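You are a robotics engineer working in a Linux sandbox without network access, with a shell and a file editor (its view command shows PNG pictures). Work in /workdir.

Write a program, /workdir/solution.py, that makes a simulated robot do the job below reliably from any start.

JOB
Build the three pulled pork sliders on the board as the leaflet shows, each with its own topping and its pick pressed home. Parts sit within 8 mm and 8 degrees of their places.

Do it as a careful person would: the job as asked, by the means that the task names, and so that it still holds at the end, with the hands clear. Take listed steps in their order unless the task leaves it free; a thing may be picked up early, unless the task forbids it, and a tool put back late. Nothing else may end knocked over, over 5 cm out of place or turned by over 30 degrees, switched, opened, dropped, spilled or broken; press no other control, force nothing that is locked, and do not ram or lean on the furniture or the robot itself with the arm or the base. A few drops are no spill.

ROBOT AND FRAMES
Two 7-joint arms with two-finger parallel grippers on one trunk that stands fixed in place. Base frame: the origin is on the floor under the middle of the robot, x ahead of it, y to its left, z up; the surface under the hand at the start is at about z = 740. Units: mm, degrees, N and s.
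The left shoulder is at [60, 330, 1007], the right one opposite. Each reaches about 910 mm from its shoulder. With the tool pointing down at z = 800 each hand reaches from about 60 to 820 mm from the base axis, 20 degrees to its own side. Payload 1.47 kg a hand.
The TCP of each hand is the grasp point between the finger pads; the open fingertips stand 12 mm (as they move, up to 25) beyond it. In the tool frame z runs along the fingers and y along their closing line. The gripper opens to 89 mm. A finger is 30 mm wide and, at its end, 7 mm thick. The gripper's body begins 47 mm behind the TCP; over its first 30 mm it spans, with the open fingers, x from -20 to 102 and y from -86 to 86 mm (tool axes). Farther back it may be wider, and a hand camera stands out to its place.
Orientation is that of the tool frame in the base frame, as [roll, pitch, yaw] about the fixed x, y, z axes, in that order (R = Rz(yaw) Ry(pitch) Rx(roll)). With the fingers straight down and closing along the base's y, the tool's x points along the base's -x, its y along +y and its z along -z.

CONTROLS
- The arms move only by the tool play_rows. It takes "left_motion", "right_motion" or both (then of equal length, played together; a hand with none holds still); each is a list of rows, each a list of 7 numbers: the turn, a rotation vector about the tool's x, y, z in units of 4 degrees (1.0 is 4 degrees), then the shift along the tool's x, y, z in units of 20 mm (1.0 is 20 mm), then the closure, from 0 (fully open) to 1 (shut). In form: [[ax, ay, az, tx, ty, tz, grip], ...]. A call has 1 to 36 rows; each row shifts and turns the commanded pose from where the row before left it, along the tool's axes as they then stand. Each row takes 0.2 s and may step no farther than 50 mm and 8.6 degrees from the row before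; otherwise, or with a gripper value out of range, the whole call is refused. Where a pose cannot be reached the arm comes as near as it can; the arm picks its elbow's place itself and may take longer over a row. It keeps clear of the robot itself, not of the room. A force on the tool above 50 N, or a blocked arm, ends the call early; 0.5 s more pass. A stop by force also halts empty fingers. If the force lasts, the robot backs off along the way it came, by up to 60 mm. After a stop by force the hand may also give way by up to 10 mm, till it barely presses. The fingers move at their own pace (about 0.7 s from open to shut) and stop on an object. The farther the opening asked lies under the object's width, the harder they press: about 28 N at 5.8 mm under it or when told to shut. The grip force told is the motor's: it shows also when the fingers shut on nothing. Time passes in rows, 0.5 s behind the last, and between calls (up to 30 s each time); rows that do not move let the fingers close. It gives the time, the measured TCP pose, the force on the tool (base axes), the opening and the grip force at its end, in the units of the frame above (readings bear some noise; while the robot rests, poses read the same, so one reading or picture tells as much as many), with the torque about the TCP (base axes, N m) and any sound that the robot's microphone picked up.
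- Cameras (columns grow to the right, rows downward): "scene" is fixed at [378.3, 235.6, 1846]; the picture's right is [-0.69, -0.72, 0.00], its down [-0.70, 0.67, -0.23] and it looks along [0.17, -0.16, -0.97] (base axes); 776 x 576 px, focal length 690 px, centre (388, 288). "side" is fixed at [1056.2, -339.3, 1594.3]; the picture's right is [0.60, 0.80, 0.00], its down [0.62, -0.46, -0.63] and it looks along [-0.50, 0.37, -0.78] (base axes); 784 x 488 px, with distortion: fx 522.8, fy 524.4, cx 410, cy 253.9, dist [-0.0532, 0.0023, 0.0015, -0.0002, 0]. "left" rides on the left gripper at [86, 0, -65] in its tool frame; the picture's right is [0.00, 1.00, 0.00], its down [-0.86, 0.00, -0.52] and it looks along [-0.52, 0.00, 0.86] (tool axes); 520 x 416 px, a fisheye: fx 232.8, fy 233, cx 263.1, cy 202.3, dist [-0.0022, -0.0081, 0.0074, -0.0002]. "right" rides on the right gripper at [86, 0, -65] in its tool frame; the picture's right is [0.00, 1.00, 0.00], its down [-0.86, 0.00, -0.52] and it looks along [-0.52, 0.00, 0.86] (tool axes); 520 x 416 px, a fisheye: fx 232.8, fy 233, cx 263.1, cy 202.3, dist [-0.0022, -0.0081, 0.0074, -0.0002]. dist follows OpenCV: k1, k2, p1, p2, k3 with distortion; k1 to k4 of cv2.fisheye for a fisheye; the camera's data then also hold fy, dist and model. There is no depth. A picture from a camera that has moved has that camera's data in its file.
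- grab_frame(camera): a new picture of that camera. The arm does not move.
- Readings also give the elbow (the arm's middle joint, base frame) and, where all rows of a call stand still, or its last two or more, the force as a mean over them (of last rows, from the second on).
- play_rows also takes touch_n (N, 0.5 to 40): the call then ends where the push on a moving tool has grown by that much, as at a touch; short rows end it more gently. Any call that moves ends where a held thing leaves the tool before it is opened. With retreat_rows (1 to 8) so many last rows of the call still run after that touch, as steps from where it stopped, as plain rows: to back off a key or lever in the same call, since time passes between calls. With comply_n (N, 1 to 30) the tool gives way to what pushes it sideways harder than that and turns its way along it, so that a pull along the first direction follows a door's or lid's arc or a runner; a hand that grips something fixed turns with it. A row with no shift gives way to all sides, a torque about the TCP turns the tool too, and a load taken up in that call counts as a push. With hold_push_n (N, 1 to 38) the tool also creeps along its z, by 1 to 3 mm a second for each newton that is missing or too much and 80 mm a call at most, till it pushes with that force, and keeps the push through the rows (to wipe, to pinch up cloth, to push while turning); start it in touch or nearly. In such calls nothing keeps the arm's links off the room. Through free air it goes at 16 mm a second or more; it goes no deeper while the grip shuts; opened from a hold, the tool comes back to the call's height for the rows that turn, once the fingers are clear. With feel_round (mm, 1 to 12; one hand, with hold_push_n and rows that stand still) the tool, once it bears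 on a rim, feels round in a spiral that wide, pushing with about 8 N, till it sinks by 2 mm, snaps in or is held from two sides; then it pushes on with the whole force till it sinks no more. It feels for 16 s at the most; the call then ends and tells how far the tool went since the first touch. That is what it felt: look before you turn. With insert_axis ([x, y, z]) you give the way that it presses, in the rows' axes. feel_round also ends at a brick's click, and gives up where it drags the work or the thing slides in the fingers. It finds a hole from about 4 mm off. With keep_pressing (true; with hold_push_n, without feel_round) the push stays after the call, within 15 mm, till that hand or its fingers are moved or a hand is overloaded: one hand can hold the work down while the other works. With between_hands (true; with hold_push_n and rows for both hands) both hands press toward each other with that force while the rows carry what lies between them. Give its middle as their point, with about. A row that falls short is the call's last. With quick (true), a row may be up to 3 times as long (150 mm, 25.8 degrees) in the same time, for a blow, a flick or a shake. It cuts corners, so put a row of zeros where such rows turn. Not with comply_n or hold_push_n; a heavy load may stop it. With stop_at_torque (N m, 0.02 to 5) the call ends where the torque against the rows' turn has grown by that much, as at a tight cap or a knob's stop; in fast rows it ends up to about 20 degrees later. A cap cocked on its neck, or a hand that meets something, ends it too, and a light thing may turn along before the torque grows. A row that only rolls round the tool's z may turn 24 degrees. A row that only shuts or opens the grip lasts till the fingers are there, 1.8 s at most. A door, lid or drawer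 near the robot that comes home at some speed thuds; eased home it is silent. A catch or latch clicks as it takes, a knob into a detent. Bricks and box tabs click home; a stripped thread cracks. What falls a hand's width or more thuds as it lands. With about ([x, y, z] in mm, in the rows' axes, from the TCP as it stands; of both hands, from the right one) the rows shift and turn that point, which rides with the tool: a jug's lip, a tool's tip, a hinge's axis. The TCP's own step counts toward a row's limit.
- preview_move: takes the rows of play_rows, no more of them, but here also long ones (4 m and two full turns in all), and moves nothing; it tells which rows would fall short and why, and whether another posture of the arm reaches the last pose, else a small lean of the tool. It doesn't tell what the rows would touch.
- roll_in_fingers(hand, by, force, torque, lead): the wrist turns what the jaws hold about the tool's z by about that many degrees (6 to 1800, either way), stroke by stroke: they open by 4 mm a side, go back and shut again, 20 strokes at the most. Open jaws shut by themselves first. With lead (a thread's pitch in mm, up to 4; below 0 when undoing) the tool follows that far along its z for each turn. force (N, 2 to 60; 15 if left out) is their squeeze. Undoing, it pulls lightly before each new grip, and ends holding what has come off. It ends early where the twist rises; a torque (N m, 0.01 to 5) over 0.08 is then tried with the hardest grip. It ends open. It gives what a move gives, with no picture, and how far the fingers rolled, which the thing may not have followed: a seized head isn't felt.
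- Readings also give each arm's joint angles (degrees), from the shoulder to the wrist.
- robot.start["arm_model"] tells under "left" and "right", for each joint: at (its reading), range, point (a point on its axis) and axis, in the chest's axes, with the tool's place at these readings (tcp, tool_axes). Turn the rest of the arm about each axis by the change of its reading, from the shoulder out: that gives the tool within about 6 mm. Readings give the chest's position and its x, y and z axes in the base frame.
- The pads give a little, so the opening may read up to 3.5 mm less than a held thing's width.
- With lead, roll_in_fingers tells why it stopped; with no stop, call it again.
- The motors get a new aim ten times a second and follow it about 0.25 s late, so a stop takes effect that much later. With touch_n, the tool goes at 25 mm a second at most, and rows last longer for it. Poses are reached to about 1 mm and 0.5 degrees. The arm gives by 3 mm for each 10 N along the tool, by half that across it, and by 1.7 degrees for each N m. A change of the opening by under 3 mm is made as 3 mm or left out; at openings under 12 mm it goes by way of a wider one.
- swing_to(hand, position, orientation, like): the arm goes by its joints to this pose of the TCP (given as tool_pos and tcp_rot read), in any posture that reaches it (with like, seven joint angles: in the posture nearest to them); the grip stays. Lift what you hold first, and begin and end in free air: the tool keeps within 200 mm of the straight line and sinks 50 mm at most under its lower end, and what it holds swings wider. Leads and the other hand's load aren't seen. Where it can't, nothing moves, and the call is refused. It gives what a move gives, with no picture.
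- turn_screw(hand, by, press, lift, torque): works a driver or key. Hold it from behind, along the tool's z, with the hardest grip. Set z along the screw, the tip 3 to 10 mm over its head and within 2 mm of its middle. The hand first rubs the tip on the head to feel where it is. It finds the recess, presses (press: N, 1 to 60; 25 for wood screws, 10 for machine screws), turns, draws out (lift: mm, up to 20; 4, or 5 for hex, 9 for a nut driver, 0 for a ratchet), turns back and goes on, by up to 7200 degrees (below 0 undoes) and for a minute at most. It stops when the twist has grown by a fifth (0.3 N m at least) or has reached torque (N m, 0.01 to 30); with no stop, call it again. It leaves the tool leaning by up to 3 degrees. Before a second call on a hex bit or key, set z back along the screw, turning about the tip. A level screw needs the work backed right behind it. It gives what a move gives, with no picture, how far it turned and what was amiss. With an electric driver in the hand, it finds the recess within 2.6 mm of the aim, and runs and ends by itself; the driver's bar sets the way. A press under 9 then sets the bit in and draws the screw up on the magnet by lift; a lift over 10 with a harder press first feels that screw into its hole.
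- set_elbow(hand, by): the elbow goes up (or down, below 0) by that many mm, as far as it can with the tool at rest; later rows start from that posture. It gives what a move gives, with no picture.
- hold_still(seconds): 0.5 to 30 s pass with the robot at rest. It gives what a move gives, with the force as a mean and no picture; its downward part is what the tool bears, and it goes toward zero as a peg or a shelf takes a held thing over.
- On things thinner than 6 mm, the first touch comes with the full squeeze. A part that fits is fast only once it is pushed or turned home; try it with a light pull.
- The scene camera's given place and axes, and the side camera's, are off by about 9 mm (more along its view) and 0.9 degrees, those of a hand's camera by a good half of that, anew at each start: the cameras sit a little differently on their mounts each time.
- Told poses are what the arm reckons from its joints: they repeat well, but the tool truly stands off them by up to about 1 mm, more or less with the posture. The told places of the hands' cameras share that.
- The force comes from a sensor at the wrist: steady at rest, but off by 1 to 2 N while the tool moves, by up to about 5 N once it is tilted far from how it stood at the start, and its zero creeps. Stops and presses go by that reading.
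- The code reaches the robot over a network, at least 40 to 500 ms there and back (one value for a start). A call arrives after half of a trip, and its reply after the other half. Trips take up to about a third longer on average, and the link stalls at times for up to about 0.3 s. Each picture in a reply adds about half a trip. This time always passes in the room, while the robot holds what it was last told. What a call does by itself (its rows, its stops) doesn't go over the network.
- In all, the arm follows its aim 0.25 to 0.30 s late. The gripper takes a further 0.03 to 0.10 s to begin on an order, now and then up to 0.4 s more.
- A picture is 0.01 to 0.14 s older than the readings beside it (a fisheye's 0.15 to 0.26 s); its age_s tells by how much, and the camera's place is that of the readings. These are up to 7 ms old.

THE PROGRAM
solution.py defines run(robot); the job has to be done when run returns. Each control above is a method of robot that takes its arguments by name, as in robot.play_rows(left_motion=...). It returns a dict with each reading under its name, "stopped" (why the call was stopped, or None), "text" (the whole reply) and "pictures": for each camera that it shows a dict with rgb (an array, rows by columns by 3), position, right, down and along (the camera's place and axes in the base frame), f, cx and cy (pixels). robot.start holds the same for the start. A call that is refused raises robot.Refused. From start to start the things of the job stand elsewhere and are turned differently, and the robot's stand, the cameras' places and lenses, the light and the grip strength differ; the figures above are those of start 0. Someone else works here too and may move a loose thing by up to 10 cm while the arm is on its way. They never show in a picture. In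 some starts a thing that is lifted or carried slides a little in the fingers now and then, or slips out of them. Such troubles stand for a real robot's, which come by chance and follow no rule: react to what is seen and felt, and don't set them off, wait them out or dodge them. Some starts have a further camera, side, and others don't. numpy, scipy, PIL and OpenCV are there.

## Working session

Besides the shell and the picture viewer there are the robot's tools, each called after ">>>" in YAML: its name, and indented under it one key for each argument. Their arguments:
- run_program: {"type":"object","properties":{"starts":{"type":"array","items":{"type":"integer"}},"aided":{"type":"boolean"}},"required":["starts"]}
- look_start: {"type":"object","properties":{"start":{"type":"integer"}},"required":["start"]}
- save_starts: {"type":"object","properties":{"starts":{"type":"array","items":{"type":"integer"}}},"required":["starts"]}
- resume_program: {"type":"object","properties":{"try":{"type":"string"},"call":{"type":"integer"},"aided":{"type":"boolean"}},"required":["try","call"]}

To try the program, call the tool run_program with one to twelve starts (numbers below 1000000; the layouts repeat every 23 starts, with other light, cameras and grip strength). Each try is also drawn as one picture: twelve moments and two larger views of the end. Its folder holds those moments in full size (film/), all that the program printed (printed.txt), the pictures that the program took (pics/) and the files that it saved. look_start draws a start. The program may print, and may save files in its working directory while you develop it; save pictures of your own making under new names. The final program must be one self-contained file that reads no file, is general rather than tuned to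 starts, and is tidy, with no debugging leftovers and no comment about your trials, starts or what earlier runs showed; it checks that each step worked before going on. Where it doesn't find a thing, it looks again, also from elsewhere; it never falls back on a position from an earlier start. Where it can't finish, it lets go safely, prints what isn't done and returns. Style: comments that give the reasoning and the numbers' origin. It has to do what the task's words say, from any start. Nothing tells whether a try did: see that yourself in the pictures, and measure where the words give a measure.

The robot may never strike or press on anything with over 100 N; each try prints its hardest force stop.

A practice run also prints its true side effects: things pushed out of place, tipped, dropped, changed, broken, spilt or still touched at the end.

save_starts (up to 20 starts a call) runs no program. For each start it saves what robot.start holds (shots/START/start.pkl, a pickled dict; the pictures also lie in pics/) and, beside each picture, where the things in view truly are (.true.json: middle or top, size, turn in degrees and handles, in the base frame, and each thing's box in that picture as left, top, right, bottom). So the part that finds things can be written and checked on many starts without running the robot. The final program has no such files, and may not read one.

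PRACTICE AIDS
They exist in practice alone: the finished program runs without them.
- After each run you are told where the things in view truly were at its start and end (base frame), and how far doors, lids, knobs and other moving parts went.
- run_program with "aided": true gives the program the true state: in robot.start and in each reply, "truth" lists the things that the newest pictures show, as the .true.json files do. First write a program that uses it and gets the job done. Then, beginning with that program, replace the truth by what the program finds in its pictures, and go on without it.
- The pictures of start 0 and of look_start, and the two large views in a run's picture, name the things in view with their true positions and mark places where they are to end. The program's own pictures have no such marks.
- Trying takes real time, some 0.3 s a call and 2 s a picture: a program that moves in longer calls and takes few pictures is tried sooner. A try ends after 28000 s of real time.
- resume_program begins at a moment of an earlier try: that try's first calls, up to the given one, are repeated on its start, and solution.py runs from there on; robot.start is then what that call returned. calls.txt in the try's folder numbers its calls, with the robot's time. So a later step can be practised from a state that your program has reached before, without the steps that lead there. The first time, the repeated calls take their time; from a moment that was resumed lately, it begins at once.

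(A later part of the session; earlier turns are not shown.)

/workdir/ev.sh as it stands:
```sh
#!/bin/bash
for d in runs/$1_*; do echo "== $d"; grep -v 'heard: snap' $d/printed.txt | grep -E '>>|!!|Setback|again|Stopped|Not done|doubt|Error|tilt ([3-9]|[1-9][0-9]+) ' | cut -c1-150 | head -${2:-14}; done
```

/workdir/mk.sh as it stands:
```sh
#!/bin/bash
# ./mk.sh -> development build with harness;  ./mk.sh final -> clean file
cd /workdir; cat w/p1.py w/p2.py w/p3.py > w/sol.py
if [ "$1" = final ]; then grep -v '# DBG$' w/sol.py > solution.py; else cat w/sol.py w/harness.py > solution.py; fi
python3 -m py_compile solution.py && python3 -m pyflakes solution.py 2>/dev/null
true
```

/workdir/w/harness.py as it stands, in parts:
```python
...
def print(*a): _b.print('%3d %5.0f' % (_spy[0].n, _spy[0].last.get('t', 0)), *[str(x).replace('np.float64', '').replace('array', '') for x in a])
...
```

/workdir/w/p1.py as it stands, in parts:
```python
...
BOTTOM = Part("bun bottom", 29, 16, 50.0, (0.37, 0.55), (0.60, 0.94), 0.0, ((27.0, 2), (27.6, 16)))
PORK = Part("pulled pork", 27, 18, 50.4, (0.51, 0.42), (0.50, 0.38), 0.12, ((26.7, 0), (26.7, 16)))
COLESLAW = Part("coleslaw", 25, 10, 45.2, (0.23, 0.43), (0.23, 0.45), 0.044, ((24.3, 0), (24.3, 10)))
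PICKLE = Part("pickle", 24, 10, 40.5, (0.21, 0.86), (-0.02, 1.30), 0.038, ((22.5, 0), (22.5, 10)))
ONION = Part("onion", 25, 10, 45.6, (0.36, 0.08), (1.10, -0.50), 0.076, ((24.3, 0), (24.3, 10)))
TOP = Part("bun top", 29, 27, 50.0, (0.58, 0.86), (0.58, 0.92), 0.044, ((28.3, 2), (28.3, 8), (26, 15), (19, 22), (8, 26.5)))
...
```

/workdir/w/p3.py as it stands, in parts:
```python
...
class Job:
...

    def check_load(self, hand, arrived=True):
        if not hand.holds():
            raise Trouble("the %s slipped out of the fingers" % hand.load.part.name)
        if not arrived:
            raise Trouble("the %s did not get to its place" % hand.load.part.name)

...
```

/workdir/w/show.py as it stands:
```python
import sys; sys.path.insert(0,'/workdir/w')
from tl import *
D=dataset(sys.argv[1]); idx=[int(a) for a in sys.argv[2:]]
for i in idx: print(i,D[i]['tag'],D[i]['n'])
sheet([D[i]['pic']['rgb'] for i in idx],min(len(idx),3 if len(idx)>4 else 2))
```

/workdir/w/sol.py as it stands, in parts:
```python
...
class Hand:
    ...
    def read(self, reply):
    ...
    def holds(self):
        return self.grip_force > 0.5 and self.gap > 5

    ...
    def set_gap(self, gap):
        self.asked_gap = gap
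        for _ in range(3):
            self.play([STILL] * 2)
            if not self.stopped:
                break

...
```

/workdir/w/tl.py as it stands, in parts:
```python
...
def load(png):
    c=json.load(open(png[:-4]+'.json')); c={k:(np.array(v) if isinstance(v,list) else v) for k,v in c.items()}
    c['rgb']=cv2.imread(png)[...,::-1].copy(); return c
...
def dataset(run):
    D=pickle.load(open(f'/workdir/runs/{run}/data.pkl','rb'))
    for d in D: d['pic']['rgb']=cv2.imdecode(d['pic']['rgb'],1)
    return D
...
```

```bash
cd /workdir && grep -E '[0-9]/[0-9]|Error|found' runs/035_start0/printed.txt | cut -c1-330
```

```text
 43    74   found pulled pork [ 726.1 -113.2  739.8] on 744.0 miss 0.2 swell -0.1 support 0.96
 62   101   found pulled pork [ 726.8 -113.2  738.9] on 744.0 miss 0.7 swell -0.1 support 0.96
 81   128   found pulled pork [ 727.1 -112.9  740. ] on 744.0 miss 0.8 swell -0.2 support 0.96
 95   149 pulled pork 50.4 52.0/5.0 52.0/4.7 52.0/4.3 52.0/5.4 51.6/5.2 52.0/4.3 52.0/4.2 52.0/4.3 51.6/5.1 52.0/5.0 51.6/5.5 51.6/6.1 52.0/4.1 52.0/4.5* 52.0/4.2 51.6/4.5 51.6/5.4 51.6/5.3
101   156   found coleslaw [ 565.9 -245.2  739.3] on 744.0 miss 0.6 swell 0.1 support 1.00
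121   184   found coleslaw [ 567.7 -245.9  740.3] on 744.0 miss 0.8 swell 0.1 support 1.00
141   211   found coleslaw [ 569.  -247.5  739.6] on 744.0 miss 0.6 swell -0.2 support 1.00
154   229 coleslaw 45.2 46.8/7.2 46.8/6.6 46.8/5.9 46.8/6.2 46.8/6.1 46.8/6.1 46.8/4.5 46.4/2.4* 46.4/2.3 46.4/2.5 46.4/2.5 46.4/2.9 46.4/2.9 46.4/2.6 46.4/3.0 46.4/3.3 46.4/2.9 46.4/2.9
160   236   found onion [ 546.7 -170.1  741.3] on 744.0 miss 0.4 swell -0.0 support 1.00
179   261   found onion [ 547.9 -170.6  742.7] on 744.0 miss 0.6 swell 0.0 support 1.00
198   287   found onion [ 548.8 -171.2  741.7] on 744.0 miss 0.4 swell -0.0 support 1.00
211   306 onion 45.6 47.2/4.8 47.2/5.0 47.2/6.5 47.2/6.2 47.2/4.4 47.2/5.1 46.8/5.0 47.2/4.0 47.2/4.3 47.2/5.0 47.2/5.6 47.2/5.4 47.2/5.4 47.2/4.9 47.2/4.6 47.2/5.0 46.8/5.5 47.2/3.6
217   314   found pickle [ 585.  -320.2  744. ] on 744.0 miss 0.6 swell 1.4 support 1.00
239   343   found pickle [ 587.8 -323.2  744. ] on 744.0 miss 0.5 swell 1.8 support 0.98
260   372   found pickle [ 591.3 -323.5  743.6] on 744.0 miss 0.6 swell 1.6 support 0.96
281   400   found pickle [ 592.8 -325.5  742.2] on 744.0 miss 0.7 swell 1.9 support 0.96
298   424 pickle 40.5 43.2/0.6* 40.8/2.6 41.6/4.5* 41.2/1.3* 40.8/1.8 40.0/2.2 43.2/0.7* 39.6/2.3 40.8/1.5 39.6/1.9 40.8/1.8 41.2/1.3* 40.8/0.9 39.6/3.1 40.8/1.6 42.0/6.1* 40.8/1.9 41.2/2.5* 41.2/2.5* 40.8/0.5* 39.6/2.3 40.8/1.7 41.2/1.9* 40.0/2.3
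305   433   found bun top [713.4 382.8 745.2] on 744.0 miss 0.4 swell 0.3 support 1.00
324   461   found bun top [718.  382.3 744.9] on 744.0 miss 0.5 swell 0.3 support 1.00
345   490   found bun top [724.4 382.3 746.7] on 744.0 miss 0.0 swell -0.0 support 1.00
365   518   found bun top [728.  382.9 743.2] on 744.0 miss 0.0 swell 0.1 support 1.00
378   539 bun top 50.0 48.4/4.0 48.8/3.2 50.8/2.3 50.4/2.4 49.2/3.5 49.2/3.6 50.8/6.3* 48.0/3.5 48.8/2.3 50.4/1.9 48.4/3.1 48.0/3.4 48.8/2.9 50.4/2.6 48.8/3.0 50.4/1.6 51.6/3.3* 48.8/3.2 50.4/1.9 48.4/3.2 48.4/3.4 48.4/3.5 48.4/3.2 48.4/3.0
```

```bash
cd /workdir && sed -i 's/24, 10, 40.5/24, 10, 40.0/; s/27, 18, 50.4/27, 18, 50.7/; s/25, 10, 45.2/25, 10, 45.7/; s/25, 10, 45.6/25, 10, 46.0/' w/p1.py && python3 - <<'E'
s=open('/workdir/w/p3.py').read()
s=s.replace('''    def check_load(self, hand, arrived=True):
        if not hand.holds():
''','''    def check_load(self, hand, arrived=True):
        if not hand.holds():
            hand.set_gap(hand.asked_gap)
        if not hand.holds():
''')
open('/workdir/w/p3.py','w').write(s)
E
./mk.sh; cat > w/fin.py <<'E'
# final true offsets from the last inspect pictures
import sys,glob,pickle,numpy as np
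for r in sorted(glob.glob(f'/workdir/runs/{sys.argv[1]}_*/data.pkl')):
    D=pickle.load(open(r,'rb')); th={}
    for d in D[-3:]:
        for t in d['truth']: th[(t['name'],tuple(t['centre']))]=t
    print(r.split('/')[-2], [(t['name'],t['tilt']) for t in th.values() if t.get('tilt',0)>2])
E
```

```text
(no output)
```

>>> run_program:
  starts: [23,24,25,26,27,28,29,30]
  aided: true

```text
start 23: the program ran to its end; ended at 562 s after 321 calls; force stops 0; side effects: none; picture: runs/036_start23/film.png
truly, at the start (base frame, mm): slider board middle [504.0, 106.0, 749.0], turned -109.0 degrees; bun bottom middle [579.0, 522.0, 752.0], turned -75.0 degrees; pulled pork portion middle [728.0, -112.0, 753.0], turned -86.0 degrees; coleslaw portion middle [569.0, -245.0, 749.0], turned -76.0 degrees; bun top middle [670.0, 546.0, 757.0], turned -75.0 degrees; bun bottom middle [601.0, 440.0, 752.0], turned -75.0 degrees; pulled pork portion middle [735.0, -197.0, 753.0], turned -86.0 degrees; pickle slice middle [588.0, -321.0, 749.0], turned -76.0 degrees; bun top middle [692.0, 464.0, 757.0], turned -75.0 degrees; bun bottom middle [623.0, 358.0, 752.0], turned -75.0 degrees; pulled pork portion middle [742.0, -282.0, 753.0], turned -86.0 degrees; onion slice middle [549.0, -169.0, 749.0], turned -76.0 degrees; bun top middle [714.0, 382.0, 757.0], turned -75.0 degrees; yellow pick middle [681.0, 136.0, 777.0], turned -123.0 degrees; green pick middle [657.0, 98.0, 777.0], turned -123.0 degrees; purple pick middle [706.0, 173.0, 777.0], turned -123.0 degrees
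truly, at the end (base frame, mm): slider board middle [504.0, 106.0, 749.0], turned -109.0 degrees; bun bottom middle [475.0, 23.0, 766.0], turned -133.0 degrees; pulled pork portion middle [533.0, 189.0, 783.0], turned -56.0 degrees; coleslaw portion middle [533.0, 188.0, 797.0], turned -38.0 degrees; bun top middle [476.0, 23.0, 815.0], turned -135.0 degrees; bun bottom middle [504.0, 107.0, 766.0], turned -112.0 degrees; pulled pork portion middle [504.0, 106.0, 783.0], turned -54.0 degrees; pickle slice middle [504.0, 106.0, 796.0], turned -48.0 degrees; bun top middle [506.0, 106.0, 815.0], turned -113.0 degrees; bun bottom middle [532.0, 190.0, 766.0], turned -95.0 degrees; pulled pork portion middle [474.0, 21.0, 783.0], turned -49.0 degrees; onion slice middle [474.0, 23.0, 797.0], turned -54.0 degrees; bun top middle [535.0, 190.0, 815.0], turned -96.0 degrees; yellow pick middle [535.0, 190.0, 838.0], turned -123.0 degrees; green pick middle [506.0, 106.0, 837.0], turned -128.0 degrees; purple pick middle [476.0, 23.0, 838.0], turned -146.0 degrees
                                                                                                                                                                                                                                                                                                                                                                                                                                                                                                                                                                                                                                                                                                                                                                                                                                                                                                                                                                                                                                                                                                                                                                                                                                                                                                                                                                           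                                                                                                                                                                                                                                                                                                                                                                                                                                                                                                                                                                                                                                                                                                                                                                                                                                                                                                                                                                                                                                                                                                                                                                                                                       .

start 24: the program ran to its end; ended at 553 s after 320 calls; force stops 0; side effects: none; picture: runs/036_start24/film.png
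truly, at the start (base frame, mm): slider board middle [443.0, 39.0, 749.0], turned 40.0 degrees; bun bottom middle [552.0, 430.0, 752.0], turned -73.0 degrees; pulled pork portion middle [692.0, -129.0, 753.0], turned -74.0 degrees; coleslaw portion middle [526.0, -270.0, 749.0], turned -90.0 degrees; bun top middle [642.0, 457.0, 757.0], turned -73.0 degrees; bun bottom middle [577.0, 348.0, 752.0], turned -73.0 degrees; pulled pork portion middle [715.0, -210.0, 753.0], turned -74.0 degrees; pickle slice middle [526.0, -348.0, 749.0], turned -90.0 degrees; bun top middle [667.0, 376.0, 757.0], turned -73.0 degrees; bun bottom middle [602.0, 267.0, 752.0], turned -73.0 degrees; pulled pork portion middle [739.0, -292.0, 753.0], turned -74.0 degrees; onion slice middle [526.0, -192.0, 749.0], turned -90.0 degrees; bun top middle [692.0, 294.0, 757.0], turned -73.0 degrees; yellow pick middle [693.0, 78.0, 777.0], turned -61.0 degrees; green pick middle [714.0, 38.0, 777.0], turned -61.0 degrees; purple pick middle [671.0, 117.0, 777.0], turned -61.0 degrees
truly, at the end (base frame, mm): slider board middle [443.0, 39.0, 749.0], turned 40.0 degrees; bun bottom middle [374.0, -16.0, 766.0], turned -131.0 degrees; pulled pork portion middle [511.0, 97.0, 783.0], turned -49.0 degrees; coleslaw portion middle [512.0, 95.0, 797.0], turned -54.0 degrees; bun top middle [376.0, -18.0, 815.0], turned -132.0 degrees; bun bottom middle [442.0, 41.0, 766.0], turned -98.0 degrees; pulled pork portion middle [442.0, 40.0, 783.0], turned -38.0 degrees; pickle slice middle [445.0, 40.0, 796.0], turned -44.0 degrees; bun top middle [445.0, 40.0, 814.0], turned -116.0 degrees; bun bottom middle [511.0, 97.0, 766.0], turned -78.0 degrees; pulled pork portion middle [376.0, -17.0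, 783.0], turned -33.0 degrees; onion slice middle [377.0, -16.0, 797.0], turned -62.0 degrees; bun top middle [512.0, 96.0, 815.0], turned -98.0 degrees; yellow pick middle [512.0, 96.0, 838.0], turned -68.0 degrees; green pick middle [445.0, 40.0, 837.0], turned -75.0 degrees; purple pick middle [376.0, -18.0, 838.0], turned -90.0 degrees
                                                                                                                                                                                                                                                                                                                                                                                                                                                                                                                                                                                                                                                                                                                                                                                                                                                                                                                                                                                                                                                                                                                                                                                                                                                                                                                                                                                                                                                                                                                                                                                                                                                                                                                                                                                                                                                                                                                                                                                                                                                                                                                                         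                                                                                                                                                                                                                                                                                                                                                                                                                                                         .

start 25: the program ran to its end; ended at 489 s after 327 calls; force stops 0; side effects: none; picture: runs/036_start25/film.png
truly, at the start (base frame, mm): slider board middle [661.0, 105.0, 749.0], turned -84.0 degrees; bun bottom middle [587.0, 508.0, 752.0], turned -89.0 degrees; pulled pork portion middle [713.0, -123.0, 753.0], turned -97.0 degrees; coleslaw portion middle [540.0, -238.0, 749.0], turned -96.0 degrees; bun top middle [681.0, 510.0, 757.0], turned -89.0 degrees; bun bottom middle [589.0, 423.0, 752.0], turned -89.0 degrees; pulled pork portion middle [704.0, -208.0, 753.0], turned -97.0 degrees; pickle slice middle [532.0, -316.0, 749.0], turned -96.0 degrees; bun top middle [683.0, 426.0, 757.0], turned -89.0 degrees; bun bottom middle [592.0, 338.0, 752.0], turned -89.0 degrees; pulled pork portion middle [694.0, -292.0, 753.0], turned -97.0 degrees; onion slice middle [549.0, -161.0, 749.0], turned -96.0 degrees; bun top middle [686.0, 341.0, 757.0], turned -89.0 degrees; yellow pick middle [770.0, 100.0, 777.0], turned -90.0 degrees; green pick middle [770.0, 55.0, 777.0], turned -90.0 degrees; purple pick middle [770.0, 145.0, 777.0], turned -90.0 degrees
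truly, at the end (base frame, mm): slider board middle [661.0, 105.0, 749.0], turned -84.0 degrees; bun bottom middle [650.0, 191.0, 766.0], turned -116.0 degrees; pulled pork portion middle [669.0, 15.0, 783.0], turned -85.0 degrees; coleslaw portion middle [651.0, 192.0, 797.0], turned -65.0 degrees; bun top middle [651.0, 193.0, 815.0], turned -117.0 degrees; bun bottom middle [662.0, 105.0, 766.0], turned -119.0 degrees; pulled pork portion middle [661.0, 104.0, 783.0], turned -67.0 degrees; pickle slice middle [662.0, 105.0, 796.0], turned -61.0 degrees; bun top middle [660.0, 106.0, 814.0], turned -119.0 degrees; bun bottom middle [670.0, 18.0, 766.0], turned -116.0 degrees; pulled pork portion middle [651.0, 192.0, 783.0], turned -60.0 degrees; onion slice middle [672.0, 17.0, 797.0], turned -86.0 degrees; bun top middle [673.0, 19.0, 815.0], turned -117.0 degrees; yellow pick middle [651.0, 193.0, 838.0], turned -71.0 degrees; green pick middle [660.0, 106.0, 837.0], turned -86.0 degrees; purple pick middle [673.0, 19.0, 838.0], turned -103.0 degrees
                                                                                                                                                                                                                                                                                                                                                                                                                                                                                                                                                                                                                                                                                                                                                                                                                                                                                                                                                                                                                                                                                                                                                                                                                                                                                                                                                                            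                                                                                                                                                                                                                                                                                                                                                                                                                                                                                                                                                                                                                                                                                                                                                                                                                                                                                                                                                                                                                                                                                                                                                                                                                      .

start 26: the program ran to its end; ended at 616 s after 327 calls; force stops 0; side effects: none; picture: runs/036_start26/film.png
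truly, at the start (base frame, mm): slider board middle [521.0, -33.0, 749.0], turned -31.0 degrees; bun bottom middle [590.0, 417.0, 752.0], turned -105.0 degrees; pulled pork portion middle [736.0, -242.0, 753.0], turned -91.0 degrees; coleslaw portion middle [591.0, -305.0, 749.0], turned -95.0 degrees; bun top middle [680.0, 393.0, 757.0], turned -105.0 degrees; bun bottom middle [568.0, 335.0, 752.0], turned -105.0 degrees; pulled pork portion middle [735.0, -327.0, 753.0], turned -91.0 degrees; pickle slice middle [585.0, -382.0, 749.0], turned -95.0 degrees; bun top middle [658.0, 311.0, 757.0], turned -105.0 degrees; bun bottom middle [545.0, 253.0, 752.0], turned -105.0 degrees; pulled pork portion middle [734.0, -412.0, 753.0], turned -91.0 degrees; onion slice middle [597.0, -227.0, 749.0], turned -95.0 degrees; bun top middle [636.0, 229.0, 757.0], turned -105.0 degrees; yellow pick middle [778.0, 17.0, 777.0], turned -87.0 degrees; green pick middle [781.0, -28.0, 777.0], turned -87.0 degrees; purple pick middle [776.0, 62.0, 777.0], turned -87.0 degrees
truly, at the end (base frame, mm): slider board middle [521.0, -33.0, 749.0], turned -31.0 degrees; bun bottom middle [444.0, 12.0, 766.0], turned -155.0 degrees; pulled pork portion middle [596.0, -81.0, 783.0], turned -73.0 degrees; coleslaw portion middle [443.0, 11.0, 797.0], turned -55.0 degrees; bun top middle [447.0, 13.0, 815.0], turned -150.0 degrees; bun bottom middle [518.0, -31.0, 766.0], turned -143.0 degrees; pulled pork portion middle [520.0, -33.0, 783.0], turned -57.0 degrees; pickle slice middle [522.0, -33.0, 796.0], turned -56.0 degrees; bun top middle [520.0, -34.0, 814.0], turned -141.0 degrees; bun bottom middle [597.0, -78.0, 766.0], turned -135.0 degrees; pulled pork portion middle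 [445.0, 12.0, 783.0], turned -41.0 degrees; onion slice middle [597.0, -79.0, 797.0], turned -80.0 degrees; bun top middle [599.0, -79.0, 815.0], turned -133.0 degrees; yellow pick middle [447.0, 13.0, 838.0], turned -104.0 degrees; green pick middle [520.0, -34.0, 836.0], turned -79.0 degrees; purple pick middle [599.0, -79.0, 838.0], turned -104.0 degrees
                                                                                                                                                                                                                                                                                                                                                                                                                                                                                                                                                                                                                                                                                                                                                                                                                                                                                                                                                                                                                                                                                                                                                                                                                                                                                                                                                                                                                                                                                                                                                                                                                                                                                                                                                                                                                                                                                                                                                                                                                                                                                                                       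                                                                                                                                                                                                                                                                                                                                                                                                                                                                           .

start 27: the program ran to its end; ended at 467 s after 322 calls; force stops 0; side effects: none; picture: runs/036_start27/film.png
truly, at the start (base frame, mm): slider board middle [615.0, 73.0, 749.0], turned -169.0 degrees; bun bottom middle [552.0, 430.0, 752.0], turned -92.0 degrees; pulled pork portion middle [711.0, -147.0, 753.0], turned -75.0 degrees; coleslaw portion middle [527.0, -235.0, 749.0], turned -72.0 degrees; bun top middle [646.0, 426.0, 757.0], turned -92.0 degrees; bun bottom middle [549.0, 345.0, 752.0], turned -92.0 degrees; pulled pork portion middle [733.0, -229.0, 753.0], turned -75.0 degrees; pickle slice middle [551.0, -309.0, 749.0], turned -72.0 degrees; bun top middle [643.0, 342.0, 757.0], turned -92.0 degrees; bun bottom middle [546.0, 260.0, 752.0], turned -92.0 degrees; pulled pork portion middle [755.0, -311.0, 753.0], turned -75.0 degrees; onion slice middle [503.0, -160.0, 749.0], turned -72.0 degrees; bun top middle [640.0, 257.0, 757.0], turned -92.0 degrees; yellow pick middle [803.0, 5.0, 777.0], turned -90.0 degrees; green pick middle [802.0, -40.0, 777.0], turned -90.0 degrees; purple pick middle [803.0, 50.0, 777.0], turned -90.0 degrees
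truly, at the end (base frame, mm): slider board middle [615.0, 73.0, 749.0], turned -169.0 degrees; bun bottom middle [528.0, 53.0, 766.0], turned -133.0 degrees; pulled pork portion middle [702.0, 90.0, 783.0], turned -57.0 degrees; coleslaw portion middle [702.0, 90.0, 797.0], turned -50.0 degrees; bun top middle [530.0, 54.0, 815.0], turned -132.0 degrees; bun bottom middle [614.0, 72.0, 766.0], turned -119.0 degrees; pulled pork portion middle [615.0, 74.0, 783.0], turned -45.0 degrees; pickle slice middle [614.0, 75.0, 796.0], turned -38.0 degrees; bun top middle [618.0, 73.0, 814.0], turned -119.0 degrees; bun bottom middle [703.0, 90.0, 766.0], turned -103.0 degrees; pulled pork portion middle [528.0, 54.0, 783.0], turned -39.0 degrees; onion slice middle [530.0, 54.0, 797.0], turned -54.0 degrees; bun top middle [704.0, 89.0, 815.0], turned -104.0 degrees; yellow pick middle [704.0, 89.0, 838.0], turned -72.0 degrees; green pick middle [618.0, 73.0, 837.0], turned -76.0 degrees; purple pick middle [530.0, 54.0, 838.0], turned -70.0 degrees
                                                                                                                                                                                                                                                                                                                                                                                                                                                                                                                                                                                                                                                                                                                                                                                                                                                                                                                                                                                                                                                                                                                                                                                                                                                                                                                                                                                       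                                                                                                                                                                                                                                                                                                                                                                                                                                                                                                                                                                                                                                                                                                                                                                                                                                                                                                                                                                                                                                                                                                                                                                                                           .

start 28: the program ran to its end; ended at 592 s after 330 calls; force stops 0; side effects: none; picture: runs/036_start28/film.png
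truly, at the start (base frame, mm): slider board middle [584.0, -6.0, 749.0], turned -54.0 degrees; bun bottom middle [588.0, 429.0, 752.0], turned -105.0 degrees; pulled pork portion middle [733.0, -227.0, 753.0], turned -95.0 degrees; coleslaw portion middle [579.0, -354.0, 749.0], turned -92.0 degrees; bun top middle [679.0, 406.0, 757.0], turned -105.0 degrees; bun bottom middle [566.0, 347.0, 752.0], turned -105.0 degrees; pulled pork portion middle [727.0, -312.0, 753.0], turned -95.0 degrees; pickle slice middle [576.0, -432.0, 749.0], turned -92.0 degrees; bun top middle [657.0, 323.0, 757.0], turned -105.0 degrees; bun bottom middle [545.0, 265.0, 752.0], turned -105.0 degrees; pulled pork portion middle [720.0, -397.0, 753.0], turned -95.0 degrees; onion slice middle [583.0, -276.0, 749.0], turned -92.0 degrees; bun top middle [636.0, 241.0, 757.0], turned -105.0 degrees; yellow pick middle [781.0, -36.0, 777.0], turned -90.0 degrees; green pick middle [781.0, -81.0, 777.0], turned -90.0 degrees; purple pick middle [781.0, 9.0, 777.0], turned -90.0 degrees
truly, at the end (base frame, mm): slider board middle [584.0, -6.0, 749.0], turned -54.0 degrees; bun bottom middle [532.0, 65.0, 766.0], turned -146.0 degrees; pulled pork portion middle [636.0, -77.0, 783.0], turned -79.0 degrees; coleslaw portion middle [531.0, 65.0, 797.0], turned -49.0 degrees; bun top middle [531.0, 65.0, 815.0], turned -141.0 degrees; bun bottom middle [583.0, -5.0, 766.0], turned -139.0 degrees; pulled pork portion middle [584.0, -6.0, 783.0], turned -65.0 degrees; pickle slice middle [584.0, -5.0, 797.0], turned -80.0 degrees; bun top middle [585.0, -5.0, 815.0], turned -135.0 degrees; bun bottom middle [638.0, -76.0, 766.0], turned -133.0 degrees; pulled pork portion middle [531.0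, 65.0, 783.0], turned -49.0 degrees; onion slice middle [636.0, -76.0, 797.0], turned -74.0 degrees; bun top middle [640.0, -76.0, 815.0], turned -133.0 degrees; yellow pick middle [531.0, 65.0, 838.0], turned -72.0 degrees; green pick middle [585.0, -5.0, 838.0], turned -77.0 degrees; purple pick middle [640.0, -76.0, 838.0], turned -100.0 degrees
                                                                                                                                                                                                                                                                                                                                                                                                                                                                                                                                                                                                                                                                                                                                                                                                                                                                                                                                                                                                                                                                                                                                                                                                                                                                                                                                                                                                                                                                                                                                                                                                                                                                                                                                                                                                                                                                                                                                                                                                                                                                                                                                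                                                                                                                                                                                                                                                                                                                                                                                                                                                                  .

start 29: the program ran to its end; ended at 501 s after 326 calls; force stops 0; side effects: none; picture: runs/036_start29/film.png
truly, at the start (base frame, mm): slider board middle [572.0, -55.0, 749.0], turned 151.0 degrees; bun bottom middle [582.0, 380.0, 752.0], turned -110.0 degrees; pulled pork portion middle [678.0, -319.0, 753.0], turned -92.0 degrees; coleslaw portion middle [481.0, -361.0, 749.0], turned -104.0 degrees; bun top middle [670.0, 349.0, 757.0], turned -110.0 degrees; bun bottom middle [553.0, 300.0, 752.0], turned -110.0 degrees; pulled pork portion middle [675.0, -404.0, 753.0], turned -92.0 degrees; pickle slice middle [462.0, -437.0, 749.0], turned -104.0 degrees; bun top middle [642.0, 269.0, 757.0], turned -110.0 degrees; bun bottom middle [525.0, 220.0, 752.0], turned -110.0 degrees; pulled pork portion middle [673.0, -489.0, 753.0], turned -92.0 degrees; onion slice middle [500.0, -286.0, 749.0], turned -104.0 degrees; bun top middle [613.0, 189.0, 757.0], turned -110.0 degrees; yellow pick middle [768.0, -33.0, 777.0], turned -90.0 degrees; green pick middle [768.0, -78.0, 777.0], turned -90.0 degrees; purple pick middle [768.0, 12.0, 777.0], turned -90.0 degrees
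truly, at the end (base frame, mm): slider board middle [572.0, -55.0, 749.0], turned 151.0 degrees; bun bottom middle [495.0, -12.0, 766.0], turned -154.0 degrees; pulled pork portion middle [648.0, -98.0, 783.0], turned -71.0 degrees; coleslaw portion middle [493.0, -13.0, 797.0], turned -64.0 degrees; bun top middle [496.0, -14.0, 815.0], turned -149.0 degrees; bun bottom middle [573.0, -53.0, 766.0], turned -142.0 degrees; pulled pork portion middle [571.0, -57.0, 783.0], turned -57.0 degrees; pickle slice middle [573.0, -55.0, 796.0], turned -61.0 degrees; bun top middle [572.0, -54.0, 815.0], turned -139.0 degrees; bun bottom middle [650.0, -97.0, 766.0], turned -133.0 degrees; pulled pork portion middle [493.0, -13.0, 783.0], turned -41.0 degrees; onion slice middle [650.0, -98.0, 797.0], turned -88.0 degrees; bun top middle [654.0, -95.0, 815.0], turned -133.0 degrees; yellow pick middle [496.0, -14.0, 838.0], turned -77.0 degrees; green pick middle [572.0, -54.0, 837.0], turned -81.0 degrees; purple pick middle [654.0, -95.0, 838.0], turned -102.0 degrees
                                                                                                                                                                                                                                                                                                                                                                                                                                                                                                                                                                                                                                                                                                                                                                                                                                                                                                                                                                                                                                                                                                                                                                                                                                                                                                                                                                       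                                                                                                                                                                                                                                                                                                                                                                                                                                                                                                                                                                                                                                                                                                                                                                                                                                                                                                                                                                                                                                                                                                                                                                                                                           .

start 30: the program ran to its end; ended at 631 s after 342 calls; force stops 0; side effects: none; picture: runs/036_start30/film.png
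truly, at the start (base frame, mm): slider board middle [537.0, 4.0, 749.0], turned -133.0 degrees; bun bottom middle [560.0, 425.0, 752.0], turned -69.0 degrees; pulled pork portion middle [700.0, -249.0, 753.0], turned -85.0 degrees; coleslaw portion middle [546.0, -307.0, 749.0], turned -92.0 degrees; bun top middle [648.0, 459.0, 757.0], turned -69.0 degrees; bun bottom middle [591.0, 345.0, 752.0], turned -69.0 degrees; pulled pork portion middle [707.0, -334.0, 753.0], turned -85.0 degrees; pickle slice middle [544.0, -385.0, 749.0], turned -92.0 degrees; bun top middle [679.0, 379.0, 757.0], turned -69.0 degrees; bun bottom middle [622.0, 266.0, 752.0], turned -69.0 degrees; pulled pork portion middle [713.0, -419.0, 753.0], turned -85.0 degrees; onion slice middle [549.0, -229.0, 749.0], turned -92.0 degrees; bun top middle [709.0, 300.0, 757.0], turned -69.0 degrees; yellow pick middle [743.0, 73.0, 777.0], turned -96.0 degrees; green pick middle [738.0, 28.0, 777.0], turned -96.0 degrees; purple pick middle [748.0, 118.0, 777.0], turned -96.0 degrees
truly, at the end (base frame, mm): slider board middle [537.0, 3.0, 749.0], turned -133.0 degrees; bun bottom middle [475.0, -60.0, 766.0], turned -124.0 degrees; pulled pork portion middle [597.0, 67.0, 783.0], turned -56.0 degrees; coleslaw portion middle [597.0, 67.0, 797.0], turned -58.0 degrees; bun top middle [535.0, 541.0, 753.0], turned -14.0 degrees; bun bottom middle [535.0, 2.0, 766.0], turned -90.0 degrees; pulled pork portion middle [536.0, 1.0, 783.0], turned -50.0 degrees; pickle slice middle [537.0, 3.0, 797.0], turned -51.0 degrees; bun top middle [534.0, 4.0, 815.0], turned -91.0 degrees; bun bottom middle [597.0, 68.0, 766.0], turned -89.0 degrees; pulled pork portion middle [475.0, -61.0, 783.0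], turned -45.0 degrees; onion slice middle [476.0, -60.0, 797.0], turned -71.0 degrees; bun top middle [597.0, 67.0, 815.0], turned -92.0 degrees; yellow pick middle [743.0, 73.0, 777.0], turned -96.0 degrees; green pick middle [738.0, 28.0, 777.0], turned -96.0 degrees; purple pick middle [748.0, 118.0, 777.0], turned -96.0 degrees
                                                                                                                                                                                                                                                                                                                                                                                                                                                                                                                                                                                                                                                                                                                                                                                                                                                                                                                                                                                                                                                                                                                                                                                                                                                                                                                                                                                                                                                                                                                                                                                                                                                                                                                                                                                                                                                                                                                                                                                                                                                                                                                                                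                                                                                                                                                                                                                                                                                                                                                                                                                                                  .
```

```bash
cd /workdir && ./ev.sh 036; python3 w/fin.py 036
```

```text
== runs/036_start23
155   278    >> stopped in row 2 (right hand): the held thing left the tool; the commanded  (42.1, 6.6, [586.0, -321.9, 774.7])
== runs/036_start24
== runs/036_start25
== runs/036_start26
== runs/036_start27
== runs/036_start28
== runs/036_start29
162   247    >> stopped in row 1 (right hand): the held thing left the tool; the commanded  (40.2, 3.7, [460.0, -437.0, 773.9])
== runs/036_start30
125   235    >> stopped in row 2 (right hand): the held thing left the tool; the commanded  (52.1, 3.8, [712.0, -417.3, 773.9])
225   417    >> stopped in row 2 (left hand): the held thing left the tool; the commanded p (51.4, 3.9, [645.4, 457.7, 773.0])
228   426 Setback: the bun top slipped out of the fingers
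234   439    ~ AT bun top [589.0, 172.0, 761.0] tilt 18 pic 59
249   470    >> stopped in row 1 (left hand): the held thing left the tool; the commanded p (50.4, 0.9, [587.6, 168.9, 783.3])
252   474 Setback: the bun top slipped out of the fingers
272   507 Setback: the fingers got no clean hold of the bun top
291   540    >> stopped in row 2 (left hand): the held thing left the tool; the commanded p (51.4, 4.2, [586.7, 171.3, 780.1])
297   555    >> stopped in row 10 (left hand): the force on the tool changed by as much as  (50.0, 0.1, [512.0, 529.6, 770.8])
318   591 Setback: the fingers got no clean hold of the bun top
338   624 Setback: the bun top slipped out of the fingers
341   629 Stopped: the bun top slipped out of the fingers.
341   629 Not done: bun top on slider 3, yellow pick on slider 1, green pick on slider 2, purple pick on slider 3
036_start23 []
036_start24 []
036_start25 []
036_start26 []
036_start27 []
036_start28 []
036_start29 []
036_start30 []
```

```bash
cd /workdir && awk '$1>=216' runs/036_start30/printed.txt | cut -c1-175 | grep -v '^ *\.$' | head -60; python3 -c "
import sys; sys.path.insert(0,'w')
from tl import *
D=dataset('036_start30')
print([(i,d['n'],d['tag'][1]) for i,d in enumerate(D) if d['n']>220])"
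```

```text
218   402    ~ AT bun top [534.0, 5.0, 815.0] tilt 0 pic 56
218   402   inspect 1 bun top [-2.7  0.6] swell -0.4 support 1.00
223   411   found bun top [646.9 457.9 743.1] on 744.0 miss 0.2 swell -0.0 support 1.00
225   417    >> stopped in row 2 (left hand): the held thing left the tool; the commanded p (51.4, 3.9, [645.4, 457.7, 773.0])
226   419   grip 50.8 1.9 [ 1.2 -0.6  1.4]
228   426 Setback: the bun top slipped out of the fingers
234   439    ~ AT bun top [589.0, 172.0, 761.0] tilt 18 pic 59
241   453   tumbled [588.9 169.  768.8] lean 50 towards -16 score 0.49
243   457   free spot [517. 533. 740.] 43.14419269023398
248   469   settling 47.2 18.0
249   470    >> stopped in row 1 (left hand): the held thing left the tool; the commanded p (50.4, 0.9, [587.6, 168.9, 783.3])
250   471   grip 50.4 0.9 [ 0.6 -0.5  1.6]
250   471   laying flat left turn 1 skew 0 lean -50
252   474 Setback: the bun top slipped out of the fingers
257   480    ~ AT bun top [590.0, 171.0, 753.0] tilt 0 pic 65
263   489   tumbled [588.7 170.6 769.1] lean 51 towards -23 score 0.46
265   493   free spot [517. 533. 740.] 42.98588802239197
270   504   settling 50.0 0.1
271   505   settling 50.0 0.0
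272   507   settling 50.0 0.0
272   507   grip 50.0 0.0 [ 0.5 -1.2  1.4]
272   507 Setback: the fingers got no clean hold of the bun top
284   525   tumbled [588.7 170.9 769.1] lean 52 towards -29 score 0.46
286   529   free spot [517. 533. 740.] 42.951555585885764
291   540    >> stopped in row 2 (left hand): the held thing left the tool; the commanded p (51.4, 4.2, [586.7, 171.3, 780.1])
292   542   settling 50.0 0.5
293   543   grip 50.0 1.0 [-0.1 -1.1  1.4]
293   543   laying flat left turn -28 skew -15 lean -51
297   555    >> stopped in row 10 (left hand): the force on the tool changed by as much as  (50.0, 0.1, [512.0, 529.6, 770.8])
303   566    ~ AT bun top [535.0, 539.0, 753.0] tilt 0 pic 77
309   573   tumbled [528.1 539.7 770. ] lean 68 towards 154 score 0.43
311   577   free spot [466. 273. 740.] 91.39114995053853
316   588   settling 49.7 0.0
317   590   settling 49.7 0.2
318   591   settling 49.7 0.0
318   591   grip 49.7 0.0 [ 0.6 -1.1  1.5]
318   591 Setback: the fingers got no clean hold of the bun top
328   604   tumbled [528.1 539.6 770. ] lean 68 towards 155 score 0.43
330   609   free spot [408. 547. 740.] 93.06210555659545
335   620   settling 50.0 0.4
336   621   grip 50.0 0.8 [ 1.3 -1.2  2.4]
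336   621   laying flat left turn -19 skew 30 lean 64
338   624 Setback: the bun top slipped out of the fingers
341   629 Stopped: the bun top slipped out of the fingers.
341   629 Not done: bun top on slider 3, yellow pick on slider 1, green pick on slider 2, purple pick on slider 3
342   630 mounts [[-0.25, -1.07, -7.12, 0.33, -0.36, 0.08], [0.04, 3.94, -2.06, 0.17, 0.06, -0.39]]
[(58, 223, 'hover'), (59, 234, 'look_down'), (60, 237, 'look_down'), (61, 239, 'look_down'), (62, 241, 'look_down'), (63, 243, 'look_down'), (64, 246, 'hover'), (65, 257, 'look_down'), (66, 259, 'look_down'), (67, 261, 'look_down'), (68, 263, 'look_down'), (69, 265, 'look_down'), (70, 268, 'hover'), (71, 278, 'look_down'), (72, 280, 'look_down'), (73, 282, 'look_down'), (74, 284, 'look_down'), (75, 286, 'look_down'), (76, 289, 'hover'), (77, 303, 'look_down'), (78, 305, 'look_down'), (79, 307, 'look_down'), (80, 309, 'look_down'), (81, 311, 'look_down'), (82, 314, 'hover'), (83, 322, 'look_down'), (84, 324, 'look_down'), (85, 326, 'look_down'), (86, 328, 'look_down'), (87, 330, 'look_down'), (88, 333, 'hover')]
```

```bash
cd /workdir && python3 w/show.py 036_start30 60 61 64 66 67 70
```

```text
60 ['look', 'look_down', 'find_tumbled', 'recover'] 237
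61 ['look', 'look_down', 'find_tumbled', 'recover'] 239
64 ['look', 'hover', 'lay_flat', 'recover'] 246
66 ['look', 'look_down', 'find_tumbled', 'recover'] 259
67 ['look', 'look_down', 'find_tumbled', 'recover'] 261
70 ['look', 'hover', 'lay_flat', 'recover'] 268
```

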